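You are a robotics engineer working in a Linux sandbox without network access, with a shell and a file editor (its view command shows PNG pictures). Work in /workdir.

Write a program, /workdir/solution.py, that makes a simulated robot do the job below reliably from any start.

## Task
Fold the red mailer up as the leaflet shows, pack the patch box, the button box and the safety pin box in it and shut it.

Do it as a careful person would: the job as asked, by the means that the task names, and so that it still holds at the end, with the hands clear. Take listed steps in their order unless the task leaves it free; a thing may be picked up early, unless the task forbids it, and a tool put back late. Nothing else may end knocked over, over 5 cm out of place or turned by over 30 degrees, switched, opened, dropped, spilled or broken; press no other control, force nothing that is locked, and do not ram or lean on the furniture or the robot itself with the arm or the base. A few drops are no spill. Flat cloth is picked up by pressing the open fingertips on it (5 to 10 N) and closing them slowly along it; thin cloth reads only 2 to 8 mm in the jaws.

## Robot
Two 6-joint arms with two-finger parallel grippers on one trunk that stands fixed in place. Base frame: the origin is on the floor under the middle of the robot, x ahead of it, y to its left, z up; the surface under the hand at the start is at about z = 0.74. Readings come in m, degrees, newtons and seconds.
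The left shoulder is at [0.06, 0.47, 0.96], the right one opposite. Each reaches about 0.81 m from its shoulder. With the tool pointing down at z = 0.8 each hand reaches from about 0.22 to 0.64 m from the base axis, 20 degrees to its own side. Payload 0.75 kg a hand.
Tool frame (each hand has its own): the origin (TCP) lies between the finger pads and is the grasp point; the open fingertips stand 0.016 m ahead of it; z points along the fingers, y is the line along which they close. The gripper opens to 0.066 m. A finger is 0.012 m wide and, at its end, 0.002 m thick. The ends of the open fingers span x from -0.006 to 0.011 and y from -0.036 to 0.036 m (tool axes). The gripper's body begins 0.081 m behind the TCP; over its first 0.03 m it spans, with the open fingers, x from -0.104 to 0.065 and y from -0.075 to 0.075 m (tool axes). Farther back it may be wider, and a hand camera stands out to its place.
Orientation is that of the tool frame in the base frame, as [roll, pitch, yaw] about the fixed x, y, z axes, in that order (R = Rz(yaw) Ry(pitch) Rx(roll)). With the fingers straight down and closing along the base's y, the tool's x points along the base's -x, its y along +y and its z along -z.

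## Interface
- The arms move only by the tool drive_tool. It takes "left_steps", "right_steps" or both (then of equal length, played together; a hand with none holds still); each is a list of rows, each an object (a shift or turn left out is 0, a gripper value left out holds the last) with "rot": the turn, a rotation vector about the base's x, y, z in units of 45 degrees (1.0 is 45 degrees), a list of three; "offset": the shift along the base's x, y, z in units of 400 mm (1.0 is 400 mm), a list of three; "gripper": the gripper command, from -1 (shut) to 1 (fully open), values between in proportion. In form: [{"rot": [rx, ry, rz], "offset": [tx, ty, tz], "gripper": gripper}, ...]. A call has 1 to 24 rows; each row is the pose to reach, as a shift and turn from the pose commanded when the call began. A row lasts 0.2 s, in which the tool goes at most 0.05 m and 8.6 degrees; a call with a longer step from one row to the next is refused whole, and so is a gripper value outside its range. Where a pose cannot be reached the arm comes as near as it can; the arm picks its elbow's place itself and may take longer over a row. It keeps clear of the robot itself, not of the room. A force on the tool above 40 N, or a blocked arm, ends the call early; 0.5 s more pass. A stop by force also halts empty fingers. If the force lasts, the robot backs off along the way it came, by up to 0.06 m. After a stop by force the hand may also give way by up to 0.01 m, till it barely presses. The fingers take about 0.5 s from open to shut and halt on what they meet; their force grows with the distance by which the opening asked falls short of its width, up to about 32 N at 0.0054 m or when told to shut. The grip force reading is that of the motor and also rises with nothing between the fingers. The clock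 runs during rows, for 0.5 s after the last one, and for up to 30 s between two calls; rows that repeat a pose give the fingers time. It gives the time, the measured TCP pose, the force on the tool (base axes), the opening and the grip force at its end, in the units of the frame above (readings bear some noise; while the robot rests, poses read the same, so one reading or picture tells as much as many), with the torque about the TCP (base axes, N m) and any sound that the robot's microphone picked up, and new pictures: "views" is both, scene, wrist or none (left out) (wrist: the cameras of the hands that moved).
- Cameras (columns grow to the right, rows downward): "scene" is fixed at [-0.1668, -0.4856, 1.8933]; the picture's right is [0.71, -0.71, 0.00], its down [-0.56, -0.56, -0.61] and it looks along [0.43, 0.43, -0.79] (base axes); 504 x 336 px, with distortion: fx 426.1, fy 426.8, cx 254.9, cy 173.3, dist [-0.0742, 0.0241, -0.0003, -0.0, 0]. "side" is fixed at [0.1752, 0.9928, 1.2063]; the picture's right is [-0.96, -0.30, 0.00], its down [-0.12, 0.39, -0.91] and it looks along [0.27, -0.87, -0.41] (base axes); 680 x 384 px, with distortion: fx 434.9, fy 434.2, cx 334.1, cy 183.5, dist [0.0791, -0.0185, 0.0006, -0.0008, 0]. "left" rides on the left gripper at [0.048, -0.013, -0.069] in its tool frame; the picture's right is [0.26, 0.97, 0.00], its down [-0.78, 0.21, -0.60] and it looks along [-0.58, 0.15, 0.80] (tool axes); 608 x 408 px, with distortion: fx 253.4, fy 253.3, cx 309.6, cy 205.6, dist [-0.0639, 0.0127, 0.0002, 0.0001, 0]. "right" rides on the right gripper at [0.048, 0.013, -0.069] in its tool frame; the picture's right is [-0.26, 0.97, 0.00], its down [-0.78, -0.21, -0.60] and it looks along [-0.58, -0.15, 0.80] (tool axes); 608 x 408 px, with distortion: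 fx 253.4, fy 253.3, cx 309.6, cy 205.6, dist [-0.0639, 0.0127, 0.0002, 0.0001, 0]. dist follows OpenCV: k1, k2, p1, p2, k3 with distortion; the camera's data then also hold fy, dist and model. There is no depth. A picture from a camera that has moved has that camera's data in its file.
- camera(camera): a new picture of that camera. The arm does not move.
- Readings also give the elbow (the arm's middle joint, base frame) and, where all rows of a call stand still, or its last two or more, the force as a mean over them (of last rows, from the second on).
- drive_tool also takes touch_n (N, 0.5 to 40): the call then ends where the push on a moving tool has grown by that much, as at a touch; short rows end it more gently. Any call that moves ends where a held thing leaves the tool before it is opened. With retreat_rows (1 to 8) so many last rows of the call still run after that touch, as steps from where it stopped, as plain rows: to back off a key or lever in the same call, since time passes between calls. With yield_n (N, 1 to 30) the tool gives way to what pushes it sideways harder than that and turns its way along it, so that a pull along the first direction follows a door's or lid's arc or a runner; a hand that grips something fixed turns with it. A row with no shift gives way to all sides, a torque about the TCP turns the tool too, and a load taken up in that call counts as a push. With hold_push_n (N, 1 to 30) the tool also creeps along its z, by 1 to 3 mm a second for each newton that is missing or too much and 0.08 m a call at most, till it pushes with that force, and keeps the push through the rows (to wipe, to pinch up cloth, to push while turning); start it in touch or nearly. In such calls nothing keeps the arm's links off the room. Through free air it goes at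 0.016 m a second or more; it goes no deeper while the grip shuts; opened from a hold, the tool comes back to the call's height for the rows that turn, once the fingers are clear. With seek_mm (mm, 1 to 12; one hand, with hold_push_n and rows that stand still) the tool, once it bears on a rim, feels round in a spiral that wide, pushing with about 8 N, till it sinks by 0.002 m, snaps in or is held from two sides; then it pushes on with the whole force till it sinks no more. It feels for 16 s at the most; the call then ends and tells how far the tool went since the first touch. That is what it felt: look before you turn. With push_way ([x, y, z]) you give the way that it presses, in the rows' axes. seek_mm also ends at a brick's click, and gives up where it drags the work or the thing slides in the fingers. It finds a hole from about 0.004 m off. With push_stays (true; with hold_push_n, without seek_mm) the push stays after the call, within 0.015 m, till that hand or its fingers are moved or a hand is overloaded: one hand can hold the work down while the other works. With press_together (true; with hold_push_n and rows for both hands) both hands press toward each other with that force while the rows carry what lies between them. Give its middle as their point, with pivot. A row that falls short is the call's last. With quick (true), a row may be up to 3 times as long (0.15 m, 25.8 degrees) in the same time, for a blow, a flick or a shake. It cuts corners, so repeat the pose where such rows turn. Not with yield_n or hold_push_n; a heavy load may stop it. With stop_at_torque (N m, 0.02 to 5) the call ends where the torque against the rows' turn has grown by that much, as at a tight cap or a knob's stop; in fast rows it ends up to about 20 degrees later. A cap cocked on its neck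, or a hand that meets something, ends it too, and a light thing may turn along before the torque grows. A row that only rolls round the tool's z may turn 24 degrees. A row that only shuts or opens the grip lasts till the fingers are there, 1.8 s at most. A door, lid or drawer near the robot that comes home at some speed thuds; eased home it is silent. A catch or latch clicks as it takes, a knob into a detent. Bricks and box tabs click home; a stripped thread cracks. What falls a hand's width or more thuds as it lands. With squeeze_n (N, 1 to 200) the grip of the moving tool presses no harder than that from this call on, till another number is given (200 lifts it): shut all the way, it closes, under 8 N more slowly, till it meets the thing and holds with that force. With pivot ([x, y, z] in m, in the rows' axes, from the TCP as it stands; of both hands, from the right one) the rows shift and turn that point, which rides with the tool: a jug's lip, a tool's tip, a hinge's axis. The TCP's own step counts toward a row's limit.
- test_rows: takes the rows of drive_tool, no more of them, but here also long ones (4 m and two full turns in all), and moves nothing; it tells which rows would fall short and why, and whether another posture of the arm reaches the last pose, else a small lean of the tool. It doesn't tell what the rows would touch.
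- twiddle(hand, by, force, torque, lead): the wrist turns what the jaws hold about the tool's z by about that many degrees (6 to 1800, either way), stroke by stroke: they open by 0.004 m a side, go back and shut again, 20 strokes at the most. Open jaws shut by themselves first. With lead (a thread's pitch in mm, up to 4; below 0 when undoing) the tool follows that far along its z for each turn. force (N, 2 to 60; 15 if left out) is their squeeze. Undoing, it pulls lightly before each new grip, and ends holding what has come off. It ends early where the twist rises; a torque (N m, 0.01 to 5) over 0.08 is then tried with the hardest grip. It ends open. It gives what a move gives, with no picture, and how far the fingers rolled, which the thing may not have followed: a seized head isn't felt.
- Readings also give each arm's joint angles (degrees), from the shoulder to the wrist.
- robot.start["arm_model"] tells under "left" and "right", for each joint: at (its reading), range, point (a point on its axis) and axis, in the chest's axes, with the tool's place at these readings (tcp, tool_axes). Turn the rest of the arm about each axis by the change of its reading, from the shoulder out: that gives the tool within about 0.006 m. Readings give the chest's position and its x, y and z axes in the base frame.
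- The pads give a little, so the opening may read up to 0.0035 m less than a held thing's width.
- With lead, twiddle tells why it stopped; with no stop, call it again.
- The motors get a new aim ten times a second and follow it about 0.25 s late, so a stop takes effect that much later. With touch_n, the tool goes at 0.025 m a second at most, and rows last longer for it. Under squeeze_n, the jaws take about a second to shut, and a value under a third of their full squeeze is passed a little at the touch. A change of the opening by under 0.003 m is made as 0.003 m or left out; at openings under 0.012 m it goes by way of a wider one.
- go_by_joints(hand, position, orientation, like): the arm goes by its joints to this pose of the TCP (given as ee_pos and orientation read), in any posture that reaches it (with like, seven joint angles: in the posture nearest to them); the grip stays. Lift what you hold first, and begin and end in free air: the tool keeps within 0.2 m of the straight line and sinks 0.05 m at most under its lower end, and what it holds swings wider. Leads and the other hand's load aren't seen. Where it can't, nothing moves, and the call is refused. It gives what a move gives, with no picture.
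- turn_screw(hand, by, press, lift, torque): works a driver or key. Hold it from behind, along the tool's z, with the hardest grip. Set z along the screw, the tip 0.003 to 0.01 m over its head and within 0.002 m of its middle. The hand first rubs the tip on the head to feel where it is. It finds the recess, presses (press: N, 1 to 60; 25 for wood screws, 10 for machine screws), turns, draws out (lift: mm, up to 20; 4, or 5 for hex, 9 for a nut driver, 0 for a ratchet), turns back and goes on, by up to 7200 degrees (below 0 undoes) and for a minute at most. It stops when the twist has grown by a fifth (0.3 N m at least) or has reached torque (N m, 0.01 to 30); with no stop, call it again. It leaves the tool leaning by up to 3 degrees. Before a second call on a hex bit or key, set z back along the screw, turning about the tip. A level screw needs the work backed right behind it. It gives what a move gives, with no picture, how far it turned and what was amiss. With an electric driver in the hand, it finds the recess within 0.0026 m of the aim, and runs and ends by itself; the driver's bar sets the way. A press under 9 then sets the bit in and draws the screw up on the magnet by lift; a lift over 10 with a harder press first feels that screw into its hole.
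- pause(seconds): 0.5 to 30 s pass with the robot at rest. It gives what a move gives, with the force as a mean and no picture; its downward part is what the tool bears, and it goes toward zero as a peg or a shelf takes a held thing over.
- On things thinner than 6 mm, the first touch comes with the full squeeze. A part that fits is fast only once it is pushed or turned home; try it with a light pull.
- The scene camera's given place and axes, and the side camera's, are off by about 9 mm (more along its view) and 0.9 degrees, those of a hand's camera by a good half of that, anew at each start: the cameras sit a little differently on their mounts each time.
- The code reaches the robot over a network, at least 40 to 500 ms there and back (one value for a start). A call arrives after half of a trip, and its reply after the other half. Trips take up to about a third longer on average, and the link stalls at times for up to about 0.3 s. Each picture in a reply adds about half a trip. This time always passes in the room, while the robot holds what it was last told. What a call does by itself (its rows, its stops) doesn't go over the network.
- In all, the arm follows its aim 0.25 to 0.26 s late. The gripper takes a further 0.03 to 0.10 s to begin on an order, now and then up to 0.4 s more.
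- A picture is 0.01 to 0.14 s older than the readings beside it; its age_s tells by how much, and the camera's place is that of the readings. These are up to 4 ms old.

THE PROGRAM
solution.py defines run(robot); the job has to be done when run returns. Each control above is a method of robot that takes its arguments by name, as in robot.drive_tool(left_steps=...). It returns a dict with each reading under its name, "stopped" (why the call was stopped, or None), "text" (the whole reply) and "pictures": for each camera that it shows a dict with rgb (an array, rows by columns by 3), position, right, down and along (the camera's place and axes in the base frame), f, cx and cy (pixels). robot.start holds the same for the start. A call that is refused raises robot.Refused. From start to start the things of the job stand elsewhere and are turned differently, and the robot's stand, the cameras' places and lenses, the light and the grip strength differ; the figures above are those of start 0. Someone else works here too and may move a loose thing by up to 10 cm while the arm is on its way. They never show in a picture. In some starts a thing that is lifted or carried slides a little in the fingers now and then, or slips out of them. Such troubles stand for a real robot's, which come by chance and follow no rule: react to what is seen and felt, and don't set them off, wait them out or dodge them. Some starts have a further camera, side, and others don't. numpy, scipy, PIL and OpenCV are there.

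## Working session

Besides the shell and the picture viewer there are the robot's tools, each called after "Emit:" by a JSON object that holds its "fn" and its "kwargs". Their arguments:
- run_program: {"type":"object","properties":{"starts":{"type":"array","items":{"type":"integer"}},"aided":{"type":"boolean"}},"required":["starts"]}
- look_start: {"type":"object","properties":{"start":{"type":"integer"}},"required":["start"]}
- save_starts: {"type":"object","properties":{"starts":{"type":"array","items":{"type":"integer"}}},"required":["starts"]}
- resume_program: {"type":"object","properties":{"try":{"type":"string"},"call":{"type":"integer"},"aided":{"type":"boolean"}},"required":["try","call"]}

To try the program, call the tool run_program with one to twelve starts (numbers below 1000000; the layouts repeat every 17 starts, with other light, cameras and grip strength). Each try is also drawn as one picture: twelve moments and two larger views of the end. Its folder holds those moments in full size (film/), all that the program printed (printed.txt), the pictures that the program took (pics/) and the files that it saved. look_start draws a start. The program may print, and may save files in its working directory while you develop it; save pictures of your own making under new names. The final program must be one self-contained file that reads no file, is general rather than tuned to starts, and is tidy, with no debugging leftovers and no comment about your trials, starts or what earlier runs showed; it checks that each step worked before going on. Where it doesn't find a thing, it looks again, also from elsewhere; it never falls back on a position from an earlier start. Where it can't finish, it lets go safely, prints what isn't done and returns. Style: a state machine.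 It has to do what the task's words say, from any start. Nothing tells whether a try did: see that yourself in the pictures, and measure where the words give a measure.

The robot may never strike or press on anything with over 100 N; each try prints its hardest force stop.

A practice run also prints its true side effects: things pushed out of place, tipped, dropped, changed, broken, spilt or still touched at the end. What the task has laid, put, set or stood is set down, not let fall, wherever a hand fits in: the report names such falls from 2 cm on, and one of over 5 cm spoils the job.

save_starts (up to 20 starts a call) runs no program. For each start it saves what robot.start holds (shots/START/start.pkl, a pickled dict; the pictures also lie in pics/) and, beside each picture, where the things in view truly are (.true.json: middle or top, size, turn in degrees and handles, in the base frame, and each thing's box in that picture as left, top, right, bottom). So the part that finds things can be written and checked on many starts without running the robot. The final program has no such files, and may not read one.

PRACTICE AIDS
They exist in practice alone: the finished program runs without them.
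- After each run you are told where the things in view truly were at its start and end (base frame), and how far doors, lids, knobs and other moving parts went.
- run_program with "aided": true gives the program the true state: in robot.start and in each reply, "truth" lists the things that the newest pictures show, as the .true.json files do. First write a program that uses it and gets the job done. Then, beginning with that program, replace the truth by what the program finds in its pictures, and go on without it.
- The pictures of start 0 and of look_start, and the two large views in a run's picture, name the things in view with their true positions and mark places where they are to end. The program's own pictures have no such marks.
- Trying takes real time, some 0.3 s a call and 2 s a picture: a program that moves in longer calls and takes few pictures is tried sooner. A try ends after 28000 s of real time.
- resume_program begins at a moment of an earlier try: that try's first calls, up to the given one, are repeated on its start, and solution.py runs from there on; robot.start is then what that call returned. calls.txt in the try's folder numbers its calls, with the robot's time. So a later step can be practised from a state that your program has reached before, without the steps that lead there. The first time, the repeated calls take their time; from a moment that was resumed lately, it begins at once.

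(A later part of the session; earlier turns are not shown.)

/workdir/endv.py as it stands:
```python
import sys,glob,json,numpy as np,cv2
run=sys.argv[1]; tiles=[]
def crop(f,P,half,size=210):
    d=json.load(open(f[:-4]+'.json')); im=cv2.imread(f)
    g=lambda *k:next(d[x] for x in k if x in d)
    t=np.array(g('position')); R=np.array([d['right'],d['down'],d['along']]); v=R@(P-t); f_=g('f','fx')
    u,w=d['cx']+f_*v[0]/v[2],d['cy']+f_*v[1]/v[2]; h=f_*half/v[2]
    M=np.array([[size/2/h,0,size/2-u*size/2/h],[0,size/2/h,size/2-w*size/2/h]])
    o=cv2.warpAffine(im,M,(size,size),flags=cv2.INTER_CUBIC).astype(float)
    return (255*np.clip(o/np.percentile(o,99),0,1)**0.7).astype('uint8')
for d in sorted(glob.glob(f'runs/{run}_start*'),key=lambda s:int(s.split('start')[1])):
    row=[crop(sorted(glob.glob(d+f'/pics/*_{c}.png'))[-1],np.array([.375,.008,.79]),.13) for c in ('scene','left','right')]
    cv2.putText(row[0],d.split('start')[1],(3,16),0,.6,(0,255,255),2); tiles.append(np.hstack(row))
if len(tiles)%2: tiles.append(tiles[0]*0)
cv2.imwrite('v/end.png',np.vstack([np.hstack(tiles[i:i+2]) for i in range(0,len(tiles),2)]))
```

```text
truly, at the start (base frame, m): red mailer middle [0.378, 0.315, 0.741], turned -83.0 degrees; patch box middle [0.373, -0.034, 0.748], turned -100.0 degrees; red mailer inside top [0.382, 0.316, 0.743], turned -83.0 degrees; button box middle [0.276, -0.061, 0.748], turned -75.0 degrees; safety pin box middle [0.496, -0.06, 0.748], turned -72.0 degrees; red mailer right inner wall middle [0.403, 0.102, 0.741], turned to 0.0 degrees (shut 90.0, open 0.0); red mailer right wall top middle [0.399, 0.141, 0.741], turned to 0.0 degrees (shut 90.0, open 0.0); red mailer right outer wall middle [0.394, 0.181, 0.741], turned to -0.0 degrees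 (shut 90.0, open 0.0); red mailer right front ear middle [0.299, 0.183, 0.741], turned to -0.0 degrees (shut 90.0, open 0.0); red mailer front wall middle [0.284, 0.304, 0.741], turned to 0.0 degrees (shut 90.0, open 0.0); red mailer right back ear middle [0.486, 0.205, 0.741], turned to 0.0 degrees (shut 90.0, open 0.0); mailer leaflet middle [0.715, -0.118, 0.873], turned -94.0 degrees; red mailer back wall middle [0.473, 0.326, 0.741], turned to -0.0 degrees (shut 90.0, open 0.0); red mailer left front ear middle [0.271, 0.425, 0.741], turned to -0.0 degrees (shut 90.0, open 0.0); red mailer left outer wall middle [0.363, 0.449, 0.741], turned to -0.0 degrees (shut 90.0, open 0.0); red mailer left back ear middle [0.458, 0.447, 0.741], turned to 0.0 degrees (shut 90.0, open 0.0)
truly, at the end (base frame, m): red mailer middle [0.381, 0.005, 0.741], turned -91.0 degrees; patch box middle [0.387, 0.056, 0.751], turned -2.0 degrees; red mailer inside top [0.385, 0.005, 0.743], turned -91.0 degrees; button box middle [0.381, -0.054, 0.751], turned 0.0 degrees; safety pin box middle [0.386, 0.0, 0.751], turned 1.0 degrees; red mailer left wall top middle [0.382, 0.1, 0.815], turned to 88.3 degrees (shut 90.0, open 0.0); red mailer right wall top middle [0.38, -0.09, 0.814], turned to 91.0 degrees (shut 90.0, open 0.0); red mailer left front ear middle [0.349, 0.1, 0.777], turned to 89.5 degrees (shut 90.0, open 0.0); red mailer left outer wall middle [0.382, 0.103, 0.778], turned to 89.6 degrees (shut 90.0, open 0.0); red mailer right front ear middle [0.347, -0.09, 0.777], turned to 89.5 degrees (shut 90.0, open 0.0); red mailer right outer wall middle [0.38, -0.094, 0.778], turned to 89.6 degrees (shut 90.0, open 0.0); red mailer left inner wall middle [0.382, 0.096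, 0.779], turned to 91.1 degrees (shut 90.0, open 0.0); red mailer left lid wing middle [0.383, 0.092, 0.785], turned to 90.4 degrees (shut 90.0, open 0.0); red mailer right inner wall middle [0.38, -0.086, 0.778], turned to 88.5 degrees (shut 90.0, open 0.0); red mailer right lid wing middle [0.381, -0.082, 0.785], turned to 90.9 degrees (shut 90.0, open 0.0); red mailer left back ear middle [0.414, 0.1, 0.776], turned to 89.5 degrees (shut 90.0, open 0.0)
truly, parts that move: red mailer right inner wall turns from 90 (shut) to 0 (open) degrees: 0 at the start, 0 to 108 on the way, 88.5 at the end; red mailer right wall top turns from 90 (shut) to 0 (open) degrees: 0 at the start, -0.5 to 94.2 on the way, 91 at the end; red mailer right outer wall turns from 90 (shut) to 0 (open) degrees: -0 at the start, -1.7 to 90.3 on the way, 89.6 at the end; red mailer right front ear turns from 90 (shut) to 0 (open) degrees: -0 at the start, -24.7 to 151.4 on the way, 89.5 at the end; red mailer front wall turns from 90 (shut) to 0 (open) degrees: 0 at the start, 0 to 147 on the way, 89.4 at the end; red mailer right back ear turns from 90 (shut) to 0 (open) degrees: 0 at the start, -26 to 154.5 on the way, 89.5 at the end; red mailer back wall turns from 90 (shut) to 0 (open) degrees: -0 at the start, -0 to 90.9 on the way, 90.9 at the end; red mailer left front ear turns from 90 (shut) to 0 (open) degrees: -0 at the start, -24.7 to 148.9 on the way, 89.5 at the end
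Stopped while trying to set the button box aside: the right hand cannot reach [ 0.274 -0.061  0.78 ]

start 77: the program ran to its end; ended at 1464 s after 693 calls; force stops 0; side effects: none; picture: runs/075_start77/film.png
truly, at the start (base frame, m): red mailer middle [0.377, 0.286, 0.741], turned -84.0 degrees; patch box middle [0.401, -0.105, 0.748], turned -94.0 degrees; red mailer inside top [0.381, 0.286, 0.743], turned -84.0 degrees; button box middle [0.282, -0.034, 0.748], turned -76.0 degrees; safety pin box middle [0.476, -0.042, 0.748], turned -85.0 degrees; red mailer right inner wall middle [0.399, 0.073, 0.741], turned to 0.0 degrees (shut 90.0, open 0.0); red mailer right wall top middle [0.395, 0.112, 0.741], turned to 0.0 degrees (shut 90.0, open 0.0); red mailer right outer wall middle [0.391, 0.151, 0.741], turned to -0.0 degrees (shut 90.0, open 0.0); red mailer right front ear middle [0.296, 0.155, 0.741], turned to -0.0 degrees (shut 90.0, open 0.0); red mailer right back ear middle [0.483, 0.175, 0.741], turned to 0.0 degrees (shut 90.0, open 0.0); red mailer front wall middle [0.283, 0.276, 0.741], turned to 0.0 degrees (shut 90.0, open 0.0); mailer leaflet middle [0.704, -0.123, 0.873], turned -91.0 degrees; red mailer left outer wall middle [0.363, 0.42, 0.741], turned to -0.0 degrees (shut 90.0, open 0.0); red mailer back wall middle [0.472, 0.295, 0.741], turned to -0.0 degrees (shut 90.0, open 0.0); red mailer left front ear middle [0.271, 0.397, 0.741], turned to -0.0 degrees (shut 90.0, open 0.0); red mailer right lid wing middle [0.577, 0.191, 0.741], turned to 0.0 degrees (shut 90.0, open 0.0)
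truly, at the end (base frame, m): red mailer middle [0.377, 0.013, 0.741], turned -88.0 degrees; patch box middle [0.379, 0.065, 0.751], turned 1.0 degrees; red mailer inside top [0.381, 0.014, 0.743], turned -88.0 degrees; button box middle [0.382, -0.044, 0.751], turned 3.0 degrees; safety pin box middle [0.382, 0.009, 0.751], turned 2.0 degrees; red mailer left wall top middle [0.375, 0.109, 0.815], turned to 90.2 degrees (shut 90.0, open 0.0); red mailer left front ear middle [0.342, 0.108, 0.777], turned to 89.5 degrees (shut 90.0, open 0.0); red mailer left outer wall middle [0.375, 0.112, 0.778], turned to 89.6 degrees (shut 90.0, open 0.0); red mailer right wall top middle [0.38, -0.082, 0.814], turned to 91.0 degrees (shut 90.0, open 0.0); red mailer left inner wall middle [0.375, 0.105, 0.779], turned to 89.2 degrees (shut 90.0, open 0.0); red mailer left lid wing middle [0.376, 0.099, 0.785], turned to 92.2 degrees (shut 90.0, open 0.0); red mailer left back ear middle [0.407, 0.109, 0.776], turned to 89.5 degrees (shut 90.0, open 0.0); red mailer right front ear middle [0.347, -0.083, 0.777], turned to 89.5 degrees (shut 90.0, open 0.0); red mailer right outer wall middle [0.38, -0.085, 0.778], turned to 89.6 degrees (shut 90.0, open 0.0); red mailer right inner wall middle [0.38, -0.078, 0.778], turned to 88.5 degrees (shut 90.0, open 0.0); red mailer right lid wing middle [0.381, -0.072, 0.785], turned to 92.6 degrees (shut 90.0, open 0.0)
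truly, parts that move: red mailer right inner wall turns from 90 (shut) to 0 (open) degrees: 0 at the start, 0 to 109.5 on the way, 88.5 at the end; red mailer right wall top turns from 90 (shut) to 0 (open) degrees: 0 at the start, -0.2 to 98.6 on the way, 91 at the end; red mailer right outer wall turns from 90 (shut) to 0 (open) degrees: -0 at the start, -2.5 to 90.2 on the way, 89.6 at the end; red mailer right front ear turns from 90 (shut) to 0 (open) degrees: -0 at the start, -31 to 154.3 on the way, 89.5 at the end; red mailer right back ear turns from 90 (shut) to 0 (open) degrees: 0 at the start, -24.7 to 155.4 on the way, 89.5 at the end; red mailer front wall turns from 90 (shut) to 0 (open) degrees: 0 at the start, 0 to 149.2 on the way, 89.3 at the end; red mailer left outer wall turns from 90 (shut) to 0 (open) degrees: -0 at the start, -0.5 to 90.3 on the way, 89.6 at the end; red mailer back wall turns from 90 (shut) to 0 (open) degrees: -0 at the start, -0 to 91 on the way, 91 at the end

start 78: the program ran to its end; ended at 1370 s after 747 calls; force stops 0; side effects: none; picture: runs/075_start78/film.png
truly, at the start (base frame, m): red mailer middle [0.422, 0.262, 0.741], turned -85.0 degrees; patch box middle [0.42, -0.115, 0.748], turned -75.0 degrees; red mailer inside top [0.426, 0.262, 0.743], turned -85.0 degrees; button box middle [0.332, -0.127, 0.748], turned -79.0 degrees; safety pin box middle [0.519, -0.101, 0.748], turned -88.0 degrees; red mailer right inner wall middle [0.439, 0.048, 0.741], turned to 0.0 degrees (shut 90.0, open 0.0); red mailer right wall top middle [0.436, 0.088, 0.741], turned to 0.0 degrees (shut 90.0, open 0.0); red mailer right front ear middle [0.338, 0.133, 0.741], turned to -0.0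 degrees (shut 90.0, open 0.0); red mailer right outer wall middle [0.433, 0.127, 0.741], turned to -0.0 degrees (shut 90.0, open 0.0); red mailer front wall middle [0.327, 0.254, 0.741], turned to 0.0 degrees (shut 90.0, open 0.0); red mailer right back ear middle [0.526, 0.148, 0.741], turned to 0.0 degrees (shut 90.0, open 0.0); red mailer left front ear middle [0.319, 0.375, 0.741], turned to -0.0 degrees (shut 90.0, open 0.0); mailer leaflet middle [0.736, -0.171, 0.873], turned -97.0 degrees; red mailer back wall middle [0.518, 0.27, 0.741], turned to -0.0 degrees (shut 90.0, open 0.0); red mailer left outer wall middle [0.412, 0.396, 0.741], turned to -0.0 degrees (shut 90.0, open 0.0)
truly, at the end (base frame, m): red mailer middle [0.372, 0.006, 0.741], turned -88.0 degrees; patch box middle [0.375, 0.058, 0.751], turned 1.0 degrees; red mailer inside top [0.376, 0.006, 0.743], turned -88.0 degrees; button box middle [0.374, -0.053, 0.751], turned 4.0 degrees; safety pin box middle [0.376, 0.001, 0.751], turned 3.0 degrees; red mailer left wall top middle [0.369, 0.101, 0.814], turned to 90.6 degrees (shut 90.0, open 0.0); red mailer right wall top middle [0.375, -0.089, 0.815], turned to 89.9 degrees (shut 90.0, open 0.0); red mailer left front ear middle [0.336, 0.1, 0.777], turned to 89.5 degrees (shut 90.0, open 0.0); red mailer left outer wall middle [0.369, 0.105, 0.778], turned to 89.6 degrees (shut 90.0, open 0.0); red mailer left lid wing middle [0.371, 0.093, 0.785], turned to 90.5 degrees (shut 90.0, open 0.0); red mailer left inner wall middle [0.369, 0.097, 0.778], turned to 88.9 degrees (shut 90.0, open 0.0); tea towel middle [0.452, 0.651, 0.76], its own corners [[0.495, 0.638, 0.741], [0.531, 0.758, 0.742], [0.454, 0.738, 0.742], [0.337, 0.594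, 0.741]], 24% lying open; red mailer left back ear middle [0.401, 0.102, 0.776], turned to 89.5 degrees (shut 90.0, open 0.0); red mailer right front ear middle [0.343, -0.09, 0.777], turned to 89.5 degrees (shut 90.0, open 0.0); red mailer right outer wall middle [0.376, -0.092, 0.778], turned to 89.6 degrees (shut 90.0, open 0.0); red mailer right lid wing middle [0.377, -0.081, 0.785], turned to 89.6 degrees (shut 90.0, open 0.0)
truly, parts that move: red mailer right inner wall turns from 90 (shut) to 0 (open) degrees: 0 at the start, 0 to 110.6 on the way, 89.5 at the end; red mailer right wall top turns from 90 (shut) to 0 (open) degrees: 0 at the start, -0.1 to 98.6 on the way, 89.9 at the end; red mailer right front ear turns from 90 (shut) to 0 (open) degrees: -0 at the start, -33 to 157.5 on the way, 89.5 at the end; red mailer right outer wall turns from 90 (shut) to 0 (open) degrees: -0 at the start, -2.1 to 90.3 on the way, 89.6 at the end; red mailer front wall turns from 90 (shut) to 0 (open) degrees: 0 at the start, 0 to 149.6 on the way, 89.4 at the end; red mailer right back ear turns from 90 (shut) to 0 (open) degrees: 0 at the start, -24.4 to 152.2 on the way, 89.5 at the end; red mailer left front ear turns from 90 (shut) to 0 (open) degrees: -0 at the start, -33 to 152.8 on the way, 89.5 at the end; red mailer back wall turns from 90 (shut) to 0 (open) degrees: -0 at the start, -0 to 90.8 on the way, 90.8 at the end

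start 79: the program ran to its end; ended at 1351 s after 734 calls; force stops 0; side effects: none; picture: runs/075_start79/film.png
truly, at the start (base frame, m): red mailer middle [0.377, 0.277, 0.741], turned -85.0 degrees; patch box middle [0.401, -0.068, 0.748], turned -86.0 degrees; red mailer inside top [0.381, 0.278, 0.743], turned -85.0 degrees; button box middle [0.298, -0.078, 0.748], turned -118.0 degrees; safety pin box middle [0.477, -0.031, 0.748], turned -96.0 degrees; red mailer right inner wall middle [0.396, 0.064, 0.741], turned to 0.0 degrees (shut 90.0, open 0.0); red mailer right wall top middle [0.392, 0.103, 0.741], turned to 0.0 degrees (shut 90.0, open 0.0); red mailer right outer wall middle [0.389, 0.143, 0.741], turned to -0.0 degrees (shut 90.0, open 0.0); red mailer right front ear middle [0.294, 0.148, 0.741], turned to -0.0 degrees (shut 90.0, open 0.0); red mailer right back ear middle [0.482, 0.165, 0.741], turned to 0.0 degrees (shut 90.0, open 0.0); red mailer front wall middle [0.282, 0.269, 0.741], turned to 0.0 degrees (shut 90.0, open 0.0); red mailer right lid wing middle [0.576, 0.18, 0.741], turned to 0.0 degrees (shut 90.0, open 0.0); red mailer left front ear middle [0.273, 0.39, 0.741], turned to -0.0 degrees (shut 90.0, open 0.0); red mailer left outer wall middle [0.365, 0.412, 0.741], turned to -0.0 degrees (shut 90.0, open 0.0); red mailer back wall middle [0.472, 0.286, 0.741], turned to -0.0 degrees (shut 90.0, open 0.0); red mailer left wall top middle [0.362, 0.451, 0.741], turned to 0.0 degrees (shut 90.0, open 0.0)
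truly, at the end (base frame, m): red mailer middle [0.378, 0.004, 0.741], turned -91.0 degrees; patch box middle [0.384, 0.056, 0.751], turned -1.0 degrees; red mailer inside top [0.382, 0.004, 0.743], turned -91.0 degrees; button box middle [0.379, -0.055, 0.751], turned 0.0 degrees; safety pin box middle [0.38, 0.0, 0.751], turned 0.0 degrees; red mailer left wall top middle [0.38, 0.1, 0.815], turned to 90.3 degrees (shut 90.0, open 0.0); red mailer right wall top middle [0.377, -0.091, 0.814], turned to 90.5 degrees (shut 90.0, open 0.0); red mailer left front ear middle [0.347, 0.1, 0.777], turned to 89.5 degrees (shut 90.0, open 0.0); red mailer left outer wall middle [0.38, 0.103, 0.778], turned to 89.6 degrees (shut 90.0, open 0.0); red mailer right front ear middle [0.344, -0.09, 0.777], turned to 89.5 degrees (shut 90.0, open 0.0); red mailer left inner wall middle [0.38, 0.096, 0.779], turned to 89.1 degrees (shut 90.0, open 0.0); red mailer left lid wing middle [0.381, 0.091, 0.785], turned to 90.4 degrees (shut 90.0, open 0.0); red mailer right outer wall middle [0.377, -0.094, 0.778], turned to 89.6 degrees (shut 90.0, open 0.0); red mailer left back ear middle [0.412, 0.099, 0.776], turned to 89.5 degrees (shut 90.0, open 0.0); red mailer right inner wall middle [0.377, -0.087, 0.778], turned to 88.9 degrees (shut 90.0, open 0.0); red mailer right lid wing middle [0.379, -0.083, 0.785], turned to 90.0 degrees (shut 90.0, open 0.0)
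truly, parts that move: red mailer right inner wall turns from 90 (shut) to 0 (open) degrees: 0 at the start, 0 to 108 on the way, 88.9 at the end; red mailer right wall top turns from 90 (shut) to 0 (open) degrees: 0 at the start, -0.2 to 99.4 on the way, 90.5 at the end; red mailer right outer wall turns from 90 (shut) to 0 (open) degrees: -0 at the start, -3 to 90.3 on the way, 89.6 at the end; red mailer right front ear turns from 90 (shut) to 0 (open) degrees: -0 at the start, -28.4 to 153.3 on the way, 89.5 at the end; red mailer right back ear turns from 90 (shut) to 0 (open) degrees: 0 at the start, -26.7 to 153.4 on the way, 89.5 at the end; red mailer front wall turns from 90 (shut) to 0 (open) degrees: 0 at the start, 0 to 148.6 on the way, 89.4 at the end; red mailer right lid wing turns from 90 (shut) to 0 (open) degrees: 0 at the start, -3.8 to 160.1 on the way, 90 at the end; red mailer left front ear turns from 90 (shut) to 0 (open) degrees: -0 at the start, -28.4 to 150.4 on the way, 89.5 at the end

start 80: the program ran to its end; ended at 1564 s after 711 calls; force stops 0; side effects: none; picture: runs/075_start80/film.png
truly, at the start (base frame, m): red mailer middle [0.419, 0.298, 0.741], turned -86.0 degrees; patch box middle [0.413, -0.07, 0.748], turned -100.0 degrees; red mailer inside top [0.423, 0.298, 0.743], turned -86.0 degrees; button box middle [0.334, -0.038, 0.748], turned -101.0 degrees; safety pin box middle [0.511, -0.074, 0.748], turned -81.0 degrees; red mailer right inner wall middle [0.434, 0.084, 0.741], turned to 0.0 degrees (shut 90.0, open 0.0); red mailer right front ear middle [0.334, 0.17, 0.741], turned to -0.0 degrees (shut 90.0, open 0.0); red mailer right wall top middle [0.431, 0.123, 0.741], turned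 to 0.0 degrees (shut 90.0, open 0.0); red mailer right outer wall middle [0.428, 0.163, 0.741], turned to -0.0 degrees (shut 90.0, open 0.0); red mailer front wall middle [0.324, 0.291, 0.741], turned to 0.0 degrees (shut 90.0, open 0.0); red mailer left front ear middle [0.316, 0.412, 0.741], turned to -0.0 degrees (shut 90.0, open 0.0); red mailer right back ear middle [0.521, 0.183, 0.741], turned to 0.0 degrees (shut 90.0, open 0.0)
truly, at the end (base frame, m): red mailer middle [0.376, 0.008, 0.741], turned -88.0 degrees; patch box middle [0.379, 0.062, 0.751], turned 2.0 degrees; red mailer inside top [0.38, 0.008, 0.743], turned -88.0 degrees; button box middle [0.381, -0.05, 0.751], turned 2.0 degrees; safety pin box middle [0.376, 0.003, 0.751], turned -178.0 degrees; red mailer left wall top middle [0.374, 0.103, 0.815], turned to 89.6 degrees (shut 90.0, open 0.0); red mailer right wall top middle [0.379, -0.087, 0.815], turned to 90.2 degrees (shut 90.0, open 0.0); red mailer left front ear middle [0.341, 0.102, 0.777], turned to 89.5 degrees (shut 90.0, open 0.0); red mailer left outer wall middle [0.373, 0.106, 0.778], turned to 89.6 degrees (shut 90.0, open 0.0); red mailer left inner wall middle [0.374, 0.099, 0.779], turned to 89.8 degrees (shut 90.0, open 0.0); red mailer left lid wing middle [0.375, 0.094, 0.785], turned to 92.0 degrees (shut 90.0, open 0.0); red mailer left back ear middle [0.405, 0.104, 0.776], turned to 89.5 degrees (shut 90.0, open 0.0); red mailer right front ear middle [0.346, -0.088, 0.777], turned to 89.6 degrees (shut 90.0, open 0.0); red mailer right outer wall middle [0.379, -0.091, 0.778], turned to 89.6 degrees (shut 90.0, open 0.0); red mailer right inner wall middle [0.379, -0.083, 0.779], turned to 89.3 degrees (shut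 90.0, open 0.0); red mailer right lid wing middle [0.38, -0.078, 0.785], turned to 92.0 degrees (shut 90.0, open 0.0)
truly, parts that move: red mailer right inner wall turns from 90 (shut) to 0 (open) degrees: 0 at the start, 0 to 110 on the way, 89.3 at the end; red mailer right front ear turns from 90 (shut) to 0 (open) degrees: -0 at the start, -31.4 to 153.4 on the way, 89.6 at the end; red mailer right wall top turns from 90 (shut) to 0 (open) degrees: 0 at the start, -0.3 to 98.1 on the way, 90.2 at the end; red mailer right outer wall turns from 90 (shut) to 0 (open) degrees: -0 at the start, -1 to 90.2 on the way, 89.6 at the end; red mailer front wall turns from 90 (shut) to 0 (open) degrees: 0 at the start, 0 to 149.3 on the way, 89.4 at the end; red mailer left front ear turns from 90 (shut) to 0 (open) degrees: -0 at the start, -31.4 to 151.3 on the way, 89.5 at the end; red mailer right back ear turns from 90 (shut) to 0 (open) degrees: 0 at the start, -21.7 to 153.9 on the way, 89.5 at the end; red mailer left outer wall turns from 90 (shut) to 0 (open) degrees: -0 at the start, -0.3 to 90.3 on the way, 89.6 at the end

start 103: the program ran to its end; ended at 1456 s after 755 calls; force stops 0; side effects: none; picture: runs/075_start103/film.png
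truly, at the start (base frame, m): red mailer middle [0.37, 0.355, 0.741], turned -79.0 degrees; patch box middle [0.386, -0.039, 0.748], turned -107.0 degrees; red mailer inside top [0.374, 0.356, 0.743], turned -79.0 degrees; button box middle [0.296, -0.005, 0.748], turned -90.0 degrees; safety pin box middle [0.494, 0.028, 0.748], turned -81.0 degrees; red mailer right inner wall middle [0.411, 0.145, 0.741], turned to 0.0 degrees (shut 90.0, open 0.0); red mailer right wall top middle [0.404, 0.183, 0.741], turned to 0.0 degrees (shut 90.0, open 0.0); red mailer right front ear middle [0.301, 0.218, 0.741], turned to -0.0 degrees (shut 90.0, open 0.0); red mailer right outer wall middle [0.396, 0.222, 0.741], turned to -0.0 degrees (shut 90.0, open 0.0); red mailer front wall middle [0.277, 0.337, 0.741], turned to 0.0 degrees (shut 90.0, open 0.0); red mailer right back ear middle [0.486, 0.254, 0.741], turned to 0.0 degrees (shut 90.0, open 0.0); mailer leaflet middle [0.705, -0.062, 0.873], turned -92.0 degrees; red mailer left front ear middle [0.255, 0.456, 0.741], turned to -0.0 degrees (shut 90.0, open 0.0); red mailer back wall middle [0.464, 0.373, 0.741], turned to -0.0 degrees (shut 90.0, open 0.0); red mailer left outer wall middle [0.344, 0.487, 0.741], turned to -0.0 degrees (shut 90.0, open 0.0); red mailer right lid wing middle [0.578, 0.279, 0.741], turned to 0.0 degrees (shut 90.0, open 0.0)
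truly, at the end (base frame, m): red mailer middle [0.375, 0.009, 0.741], turned -89.0 degrees; patch box middle [0.379, 0.06, 0.751], turned 0.0 degrees; red mailer inside top [0.379, 0.009, 0.743], turned -89.0 degrees; button box middle [0.38, -0.049, 0.751], turned 2.0 degrees; safety pin box middle [0.379, 0.003, 0.751], turned -179.0 degrees; red mailer left wall top middle [0.373, 0.104, 0.815], turned to 88.5 degrees (shut 90.0, open 0.0); red mailer right wall top middle [0.377, -0.087, 0.815], turned to 90.0 degrees (shut 90.0, open 0.0); red mailer left front ear middle [0.34, 0.103, 0.777], turned to 89.5 degrees (shut 90.0, open 0.0); red mailer left outer wall middle [0.373, 0.107, 0.778], turned to 89.6 degrees (shut 90.0, open 0.0); red mailer left inner wall middle [0.373, 0.1, 0.779], turned to 90.9 degrees (shut 90.0, open 0.0); red mailer left lid wing middle [0.375, 0.095, 0.785], turned to 91.2 degrees (shut 90.0, open 0.0); red mailer right front ear middle [0.345, -0.087, 0.777], turned to 89.5 degrees (shut 90.0, open 0.0); red mailer right outer wall middle [0.378, -0.09, 0.778], turned to 89.6 degrees (shut 90.0, open 0.0); red mailer left back ear middle [0.405, 0.104, 0.776], turned to 89.5 degrees (shut 90.0, open 0.0); red mailer right inner wall middle [0.377, -0.083, 0.779], turned to 89.4 degrees (shut 90.0, open 0.0); red mailer right lid wing middle [0.379, -0.078, 0.785], turned to 91.5 degrees (shut 90.0, open 0.0)
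truly, parts that move: red mailer right inner wall turns from 90 (shut) to 0 (open) degrees: 0 at the start, 0 to 110.2 on the way, 89.4 at the end; red mailer right wall top turns from 90 (shut) to 0 (open) degrees: 0 at the start, -0.3 to 99 on the way, 90 at the end; red mailer right front ear turns from 90 (shut) to 0 (open) degrees: -0 at the start, -30.8 to 152.7 on the way, 89.5 at the end; red mailer right outer wall turns from 90 (shut) to 0 (open) degrees: -0 at the start, -1.7 to 90.3 on the way, 89.6 at the end; red mailer front wall turns from 90 (shut) to 0 (open) degrees: 0 at the start, 0 to 149.2 on the way, 89.3 at the end; red mailer right back ear turns from 90 (shut) to 0 (open) degrees: 0 at the start, -21.7 to 155.1 on the way, 89.5 at the end; red mailer left front ear turns from 90 (shut) to 0 (open) degrees: -0 at the start, -30.8 to 150.1 on the way, 89.5 at the end; red mailer back wall turns from 90 (shut) to 0 (open) degrees: -0 at the start, -0 to 91 on the way, 91 at the end

start 120: the program ran to its end; ended at 1395 s after 736 calls; force stops 0; side effects: none; picture: runs/075_start120/film.png
truly, at the start (base frame, m): red mailer middle [0.37, 0.355, 0.741], turned -79.0 degrees; patch box middle [0.386, -0.039, 0.748], turned -107.0 degrees; red mailer inside top [0.374, 0.356, 0.743], turned -79.0 degrees; button box middle [0.296, -0.005, 0.748], turned -90.0 degrees; safety pin box middle [0.494, 0.028, 0.748], turned -81.0 degrees; red mailer front wall middle [0.277, 0.337, 0.741], turned to 0.0 degrees (shut 90.0, open 0.0); red mailer right inner wall middle [0.411, 0.145, 0.741], turned to 0.0 degrees (shut 90.0, open 0.0); red mailer left front ear middle [0.255, 0.456, 0.741], turned to -0.0 degrees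 (shut 90.0, open 0.0); red mailer left outer wall middle [0.344, 0.487, 0.741], turned to -0.0 degrees (shut 90.0, open 0.0); red mailer back wall middle [0.464, 0.373, 0.741], turned to -0.0 degrees (shut 90.0, open 0.0); red mailer right wall top middle [0.404, 0.183, 0.741], turned to 0.0 degrees (shut 90.0, open 0.0); red mailer right front ear middle [0.301, 0.218, 0.741], turned to -0.0 degrees (shut 90.0, open 0.0); red mailer left wall top middle [0.337, 0.527, 0.741], turned to 0.0 degrees (shut 90.0, open 0.0); red mailer right outer wall middle [0.396, 0.222, 0.741], turned to -0.0 degrees (shut 90.0, open 0.0); red mailer left back ear middle [0.439, 0.492, 0.741], turned to 0.0 degrees (shut 90.0, open 0.0); red mailer right back ear middle [0.486, 0.254, 0.741], turned to 0.0 degrees (shut 90.0, open 0.0)
truly, at the end (base frame, m): red mailer middle [0.375, 0.005, 0.741], turned -90.0 degrees; patch box middle [0.376, 0.056, 0.751], turned 0.0 degrees; red mailer inside top [0.379, 0.005, 0.743], turned -90.0 degrees; button box middle [0.379, -0.053, 0.751], turned 1.0 degrees; safety pin box middle [0.377, -0.001, 0.751], turned 0.0 degrees; red mailer left wall top middle [0.374, 0.101, 0.815], turned to 89.1 degrees (shut 90.0, open 0.0); red mailer right wall top middle [0.375, -0.09, 0.814], turned to 90.5 degrees (shut 90.0, open 0.0); red mailer left front ear middle [0.341, 0.1, 0.777], turned to 89.5 degrees (shut 90.0, open 0.0); red mailer left outer wall middle [0.374, 0.104, 0.778], turned to 89.6 degrees (shut 90.0, open 0.0); red mailer right front ear middle [0.343, -0.09, 0.777], turned to 89.5 degrees (shut 90.0, open 0.0); red mailer right outer wall middle [0.375, -0.093, 0.778], turned to 89.6 degrees (shut 90.0, open 0.0); red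 mailer left inner wall middle [0.374, 0.097, 0.779], turned to 90.3 degrees (shut 90.0, open 0.0); red mailer left lid wing middle [0.376, 0.092, 0.785], turned to 91.1 degrees (shut 90.0, open 0.0); red mailer right lid wing middle [0.377, -0.082, 0.785], turned to 89.6 degrees (shut 90.0, open 0.0); red mailer right inner wall middle [0.375, -0.086, 0.778], turned to 88.9 degrees (shut 90.0, open 0.0); red mailer left back ear middle [0.406, 0.101, 0.776], turned to 89.5 degrees (shut 90.0, open 0.0)
truly, parts that move: red mailer front wall turns from 90 (shut) to 0 (open) degrees: 0 at the start, 0 to 148 on the way, 89.3 at the end; red mailer right inner wall turns from 90 (shut) to 0 (open) degrees: 0 at the start, 0 to 109.9 on the way, 88.9 at the end; red mailer left front ear turns from 90 (shut) to 0 (open) degrees: -0 at the start, -27.8 to 153.7 on the way, 89.5 at the end; red mailer left outer wall turns from 90 (shut) to 0 (open) degrees: -0 at the start, -0.2 to 90.3 on the way, 89.6 at the end; red mailer back wall turns from 90 (shut) to 0 (open) degrees: -0 at the start, -0 to 91 on the way, 91 at the end; red mailer right wall top turns from 90 (shut) to 0 (open) degrees: 0 at the start, -0.1 to 99.2 on the way, 90.5 at the end; red mailer right front ear turns from 90 (shut) to 0 (open) degrees: -0 at the start, -27.8 to 153.1 on the way, 89.5 at the end; red mailer left wall top turns from 90 (shut) to 0 (open) degrees: 0 at the start, 0 to 99.4 on the way, 89.1 at the end
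```

```bash
cd /workdir && cmp core.py solution.py && cp solution.py old/final_075.py && cp -r src old/src_075; ls runs/075_start72 runs/075_start72/pics | head -80; cat runs/075_start72/printed.txt | cut -c1-200; python3 endv.py 075
```

```text
runs/075_start72:
calls.txt
film
film.png
pics
printed.txt
solution.py

runs/075_start72/pics:
000_left.json
000_left.png
000_right.json
000_right.png
000_scene.json
000_scene.png
000_side.json
000_side.png
004_scene.json
004_scene.png
007_left.json
007_left.png
011_left.json
011_left.png
014_left.json
014_left.png
018_left.json
018_left.png
021_left.json
021_left.png
025_left.json
025_left.png
029_left.json
029_left.png
033_left.json
033_left.png
038_right.json
038_right.png
041_right.json
041_right.png
045_right.json
045_right.png
048_right.json
048_right.png
052_right.json
052_right.png
056_right.json
056_right.png
059_scene.json
059_scene.png
064_scene.json
064_scene.png
067_left.json
067_left.png
071_left.json
071_left.png
074_left.json
074_left.png
078_left.json
078_left.png
081_left.json
081_left.png
085_left.json
085_left.png
089_left.json
089_left.png
093_left.json
093_left.png
098_right.json
098_right.png
101_right.json
101_right.png
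105_right.json
105_right.png
108_right.json
108_right.png
112_right.json
112_right.png
115_right.json
115_right.png
119_scene.json
Gave up: could not find the blank. Not done: find the blank, find the boxes, set the button box aside, set the patch box aside, set the safety pin box aside, slide the blank, measure the blank, lift t/workdir/endv.py:10: RuntimeWarning: invalid value encountered in divide
  return (255*np.clip(o/np.percentile(o,99),0,1)**0.7).astype('uint8')
/workdir/endv.py:10: RuntimeWarning: invalid value encountered in cast
  return (255*np.clip(o/np.percentile(o,99),0,1)**0.7).astype('uint8')
```

View /workdir/runs/075_start72/film.png

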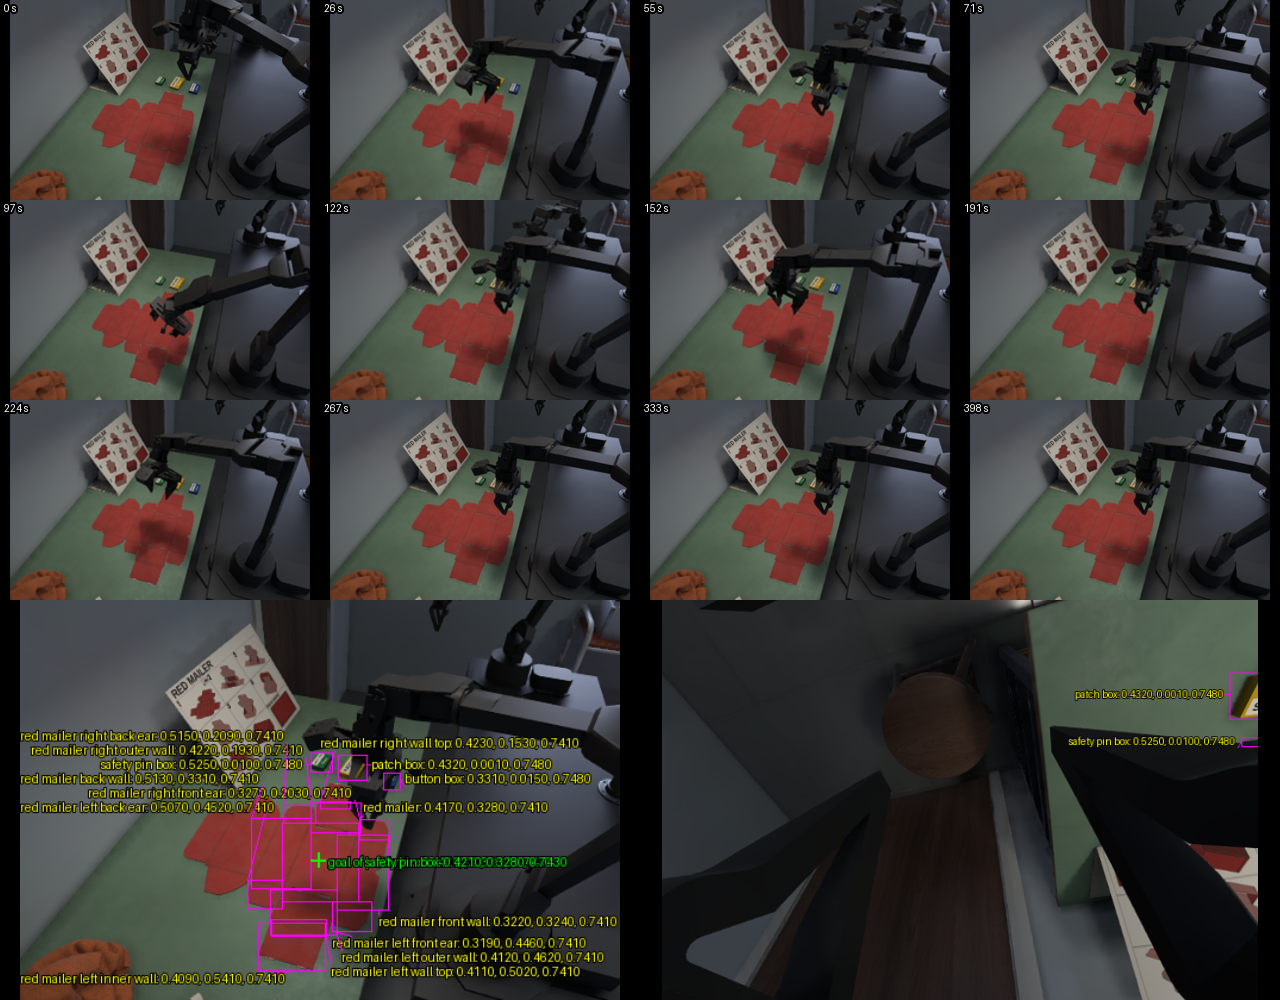

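```bash
cd /workdir && cat src/d_bench.py
```

```text
MIDDLE = Place(0.38, 0.01, 0)
TRAY = dict(front=88, back=88, lid=-13, lfe=90, lbe=90, rfe=90, rbe=90, lo=90, lt=90, li=90, ro=90, rt=90, ri=90)
UPRIGHT = 87.3
FOLLOWED = 'front', 'back', 'lid', 'lfe', 'lbe', 'rfe', 'rbe'
FRONT_VIEW = (-130, 100, 200), aim(0, 2, 90)
SIGHTS = ((0, 10, 0, 0.3), (-35, 20, -40, 0.24), (35, 20, 40, 0.24), (0, 35, 0, 0.2), (-60, 5, 30, 0.3),
          (60, 5, -30, 0.3), (-20, 25, 70, 0.22), (20, 25, -70, 0.22))


def carried(panel, angles, point, R, *rest):
    """A pose that is given on the flat blank, taken along with this panel."""
    return (on(panel, point, angles), panel_frames(angles)[panel][0] @ R, *rest)


def lower_at(point, R, grip):
    """The pose that puts the lower of the two fingertips at this point."""
    return point + R[:, 1] * np.sign(R[2, 1]) * grip / 2, R, grip


def behind(mm, point, R, *rest):
    """The same pose, drawn back along the fingers."""
    return (point - R[:, 2] * mm, R, *rest)


def pressing(point, R, grip, force):
    """The two poses in which a hand meets something from above and then bears down on it."""
    return [(point, R, grip), (point, R, grip, -EZ * force)]


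def on_flat_wall(s, angles):
    """A hold on an inner side wall of the flat blank. A hold is the way to its place and the moves made there."""
    R = aim(30, 40)
    return [((-10, s * 205, z), R, 66) for z in (70, 15)], pressing((-10, s * 205, 6.2), R, 66, 20)


def on_base(s, angles):
    """A hold on the base, astride a pair of ears."""
    R = aim(0, 0, 180)
    way = [((x, s * y, z), R, 66) for x, y, z in ((-60, 150, 160), (-15, 85, 130), (-15, 85, 12))]
    return way, pressing((-15, s * 85, 3), R, 66, 18)


def on_front_wall(s, angles):
    """A hold that pinches the front wall from above and sets it upright."""
    found, upright = (carried('front', dict(front=a), (-113, s * 60, 1.5), aim(0, 90, -90 * s))
                      for a in (angles['front'], UPRIGHT - 1))
    way = [((-80, s * 150, 160), found[1], 36), behind(60, *found, 36), (*found, 36)]
    return way, [(*found, 0)] * 3 + pressing(*upright, 0, 5)


def on_back_ear(s, angles):
    """A hold on the base, in which the fingers have first pinched the back ear and so drawn the back wall upright."""
    R, spot = aim(0, 12, 180), A([10, s * 95, 5])
    found = spot + EZ * 48 * max(0, cosd(angles['back']) - cosd(UPRIGHT))
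    way = [((-60, s * 150, 160), R, 40), ((-12, s * 95, 115), R, 40), (found + [-2, 0, 10], R, 40), (found, R, 40)]
    return way, [(found, R, 0)] * 3 + pressing(spot, R, 0, 15)


def round_wall(s, angles):
    """A hold that pinches a finished side wall from above."""
    R = aim(0, 0, 180)
    way = [((x, s * y, z), R, 40) for x, y, z in ((-60, 150, 160), (-25, 95, 130), (-25, 95, 50))]
    return way, [((-25, s * 95, 50), R, 0)] * 2 + pressing((-25, s * 95, 50), R, 0, 12)


def round_front(s, angles):
    """A hold that pinches the front wall of the finished tray from above, clear of the lid and its flaps."""
    R = rot(EY, 90) @ aim(0, 90, -90 * s)
    way = [((x, s * y, z), R, 30) for x, y, z in ((-85, 150, 150), (-66, 35, 110), (-59, 35, 85), (-59, 35, 54))]
    return way, [((-59, s * 35, 54), R, 0)] * 2 + pressing((-59, s * 35, 54), R, 0, 14)


def on_wall(s, angles):
    """A hold on top of a finished side wall, from outside."""
    R = aim(-90 * s, 62)
    return [((-10, s * y, z), R, 66) for y, z in ((144, 105), (94, 88))], pressing((-10, s * 94, 80.3), R, 66, 12)


class Bench:
    """What is known of the table and the things on it, with the moves and looks that all steps share."""

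    def __init__(self, robot):
        self.rig = Rig(robot)
        self.left, self.right = self.rig.arms
        self.scene = SceneCamera(robot.start)
        self.place, self.places = None, []
        self.angles = dict.fromkeys(Mailer.names[1:], 0.0)
        self.free = np.zeros(GRID.shape[:2], bool)
        self.holds, self.misses = {}, 0

    def vary(self, *values):
        """Another of these values each time that the present step has failed."""
        return values[self.misses % len(values)]

    def go(self, arm, *path, **options):
        self.rig.move(arm, *(self.place.pose(*pose) for pose in path), **options)

    def jump(self, arm, pose, flip=False):
        p, R, *_ = self.place.pose(*pose)
        self.rig.jump(arm, (p, R), flipped(arm.inverse(p - R @ TIP_IN_TOOL, R)) if flip else None)

    def other(self, arm):
        return self.rig.other(arm)

    def rest(self, arm):
        """Takes the hand up and out of the way."""
        self.rig.jump(arm, (A([0.3, arm.s * 0.4, 1.0]), aim(0, 0)))

    def stand_by(self, arm, x=-30):
        """Takes the hand to where its camera looks into the mailer from the side."""
        self.jump(arm, ((x, arm.s * 215, 185), aim(-90 * arm.s, 30)))
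        if arm.grip < OPEN:
            self.rig.move(arm, (None, None, OPEN))

    def hold(self, arm, grasp):
        """Has this hand hold the mailer in the given way, and takes the other hand off it."""
        if self.holds.get(arm.side, (None,))[0] is not grasp:
            self.let_go(arm)
            way, contact = ([self.place.pose(*pose) for pose in part] for part in grasp(arm.s, self.angles))
            self.rig.jump(arm, way[0])
            self.rig.move(arm, *way)
            self.rig.settle(arm)
            self.holds[arm.side] = grasp, [contact[-1][:3], *[(*contact[-1][:2], way[-1][2])] * 2, *way[::-1]]
            self.rig.move(arm, *contact, step=0.005)
        self.let_go(self.other(arm))

    def let_go(self, arm):
        if arm.side in self.holds:
            self.rig.move(arm, *self.holds.pop(arm.side)[1])
            self.stand_by(arm) if self.place.near(MIDDLE, 0.08, 20) else self.rest(arm)

    def hands_off(self):
        for arm in self.rig.arms:
            self.let_go(arm)

    def back_off(self, arm):
        """Frees a hand from whatever it was doing."""
        self.holds.pop(arm.side, None)
        p, R = arm.tip()
        grip = min(arm.width + 0.014, OPEN)
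        self.rig.move(arm, (p, R, grip), (p - R[:, 2] * 0.09, R, grip), step=0.012, squeeze_n=200)
        self.rig.move(arm, (arm.goal[0] + EZ * max(0, 0.9 - arm.goal[0][2]), R, grip))

    def gaze(self, arm, target, swing, tilt, roll, height):
        """A pose within reach from which the hand's camera sees the target, or the table short of it."""
        toward = unit((target - arm.shoulder) * [1, 1, 0])
        R = aim(math.degrees(math.atan2(toward[1], toward[0])) + swing, tilt, roll)
        ray = R @ [-0.22, 0, 0.975]
        p = target + ray * height / ray[2] - R @ [0.044, 0, -0.085]
        for short in np.arange(0, 0.4, 0.02):
            pose = p - toward * short, R
            if 0.25 < pose[0][0] < 0.54 and arm.reaches([pose]):
                return pose
        return None

    def spot_blank(self):
        """Searches the table for the flat blank, first with the fixed camera and then with the hands'."""
        for eyes in ([self.scene], [self.scene, *self.rig.arms]):
            views = self.rig.look(*eyes)
            self.place = find_blank(views)
            if self.place and fit_blank(views[0], self.place):
                return views[0]
        return None

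    def take_sights(self, counts):
        """Looks at the flat blank from many sides, which calibrates arms and cameras and maps the free table."""
        for arm in self.rig.arms:
            self.rest(arm)
        first = self.spot_blank()
        if first is None:
            return False
        eyes, index, looks = (self.scene, *self.rig.arms), len(self.places), [(self.scene, None, first)]
        for arm, count in zip(self.rig.arms, counts):
            for way in SIGHTS[:count]:
                pose = self.gaze(arm, self.place.at(20, arm.s * 50, 0), *way)
                if pose:
                    self.rig.jump(arm, pose)
                    view, = self.rig.look(arm)
                    looks.append((arm, arm.q, view))
                    arm.find_fingers(view)
            self.rest(arm)
        looks.append((self.scene, None, *self.rig.look(self.scene)))
        places = self.places + [self.place]
        for _ in range(2):
            for eye in eyes:
                eye.sights = [s for s in eye.sights if s[1] < index]
            for eye, q, view in looks:
                view.t, view.R = eye.camera(q)
                sight(eye, q, view, places[index], index)
            places, miss = calibrate(eyes, places)
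        for arm in self.rig.arms:
            arm.goal = arm.tip(arm.aim)
        if miss > 2 or len(self.left.sights) < 4:
            return False
        self.place, self.places = places[index], places
        for eye, q, view in looks:
            view.t, view.R = eye.camera(q)
            self.free |= bare_table(view)
        self.free |= under_mailer(self.place.local(CELLS) / 1000, margin=0.008)
        return True

    def survey(self, *arms, **guesses):
        """Measures the mailer's place and creases; guesses: sets of angles to try for creases that were moved."""
        loose = {k: 1.0 if abs(a) < 4 else 3.0 for k, a in self.angles.items()} | dict.fromkeys(guesses, 10.0)
        starts = [dict(zip(guesses, values)) for values in zip(*guesses.values())] or [{}]
        views = self.rig.look(self.scene, *arms)

        def likeliest(place, angles):
            fits = [fit_mailer(views, place, angles | start, loose) for start in starts]
            return max(fits, key=lambda fit: fit['score'] + 12 * (fit is fits[0]))

        first = likeliest(self.place, self.angles)
        best = amend(views, first, loose)
        if not best['sure']:
            fits = [fit_mailer(views, cover_card(views, self.place, self.angles | start), self.angles | start, loose,
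                               0.02) for start in starts]
            best = amend(views, max(fits + [best], key=lambda fit: fit['score']), loose)
        if best is not first:
            again = likeliest(best['place'], best['angles'])
            best = again if again['score'] > best['score'] - 12 else best
        if not best['sure']:
            raise Unseen('the mailer cannot be made out')
        self.place = best['place']
        for crease, angle in best['angles'].items():
            if crease in (*FOLLOWED, *guesses) or abs(angle - self.angles[crease]) > 8:
                self.angles[crease] = angle
        return best

    def review(self, creases):
        """After a failure, measures the mailer afresh, taking nothing for granted about these creases."""
        self.hands_off()
        if self.place.near(MIDDLE, 0.08, 20):
            arms = self.rig.arms
            for arm in arms:
                self.stand_by(arm)
        else:
            arms = [self.left]
            self.rest(self.right)
            self.jump(self.left, FRONT_VIEW)
        for guess in [{crease: (self.angles[crease], *range(0, 110, 18))} for crease in creases] or [{}]:
            self.survey(*arms, **guess)

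    def pinches(self, arm, low, high):
        """Whether the opening of the hand lies between these millimetres."""
        return low < arm.width * 1000 < high
```

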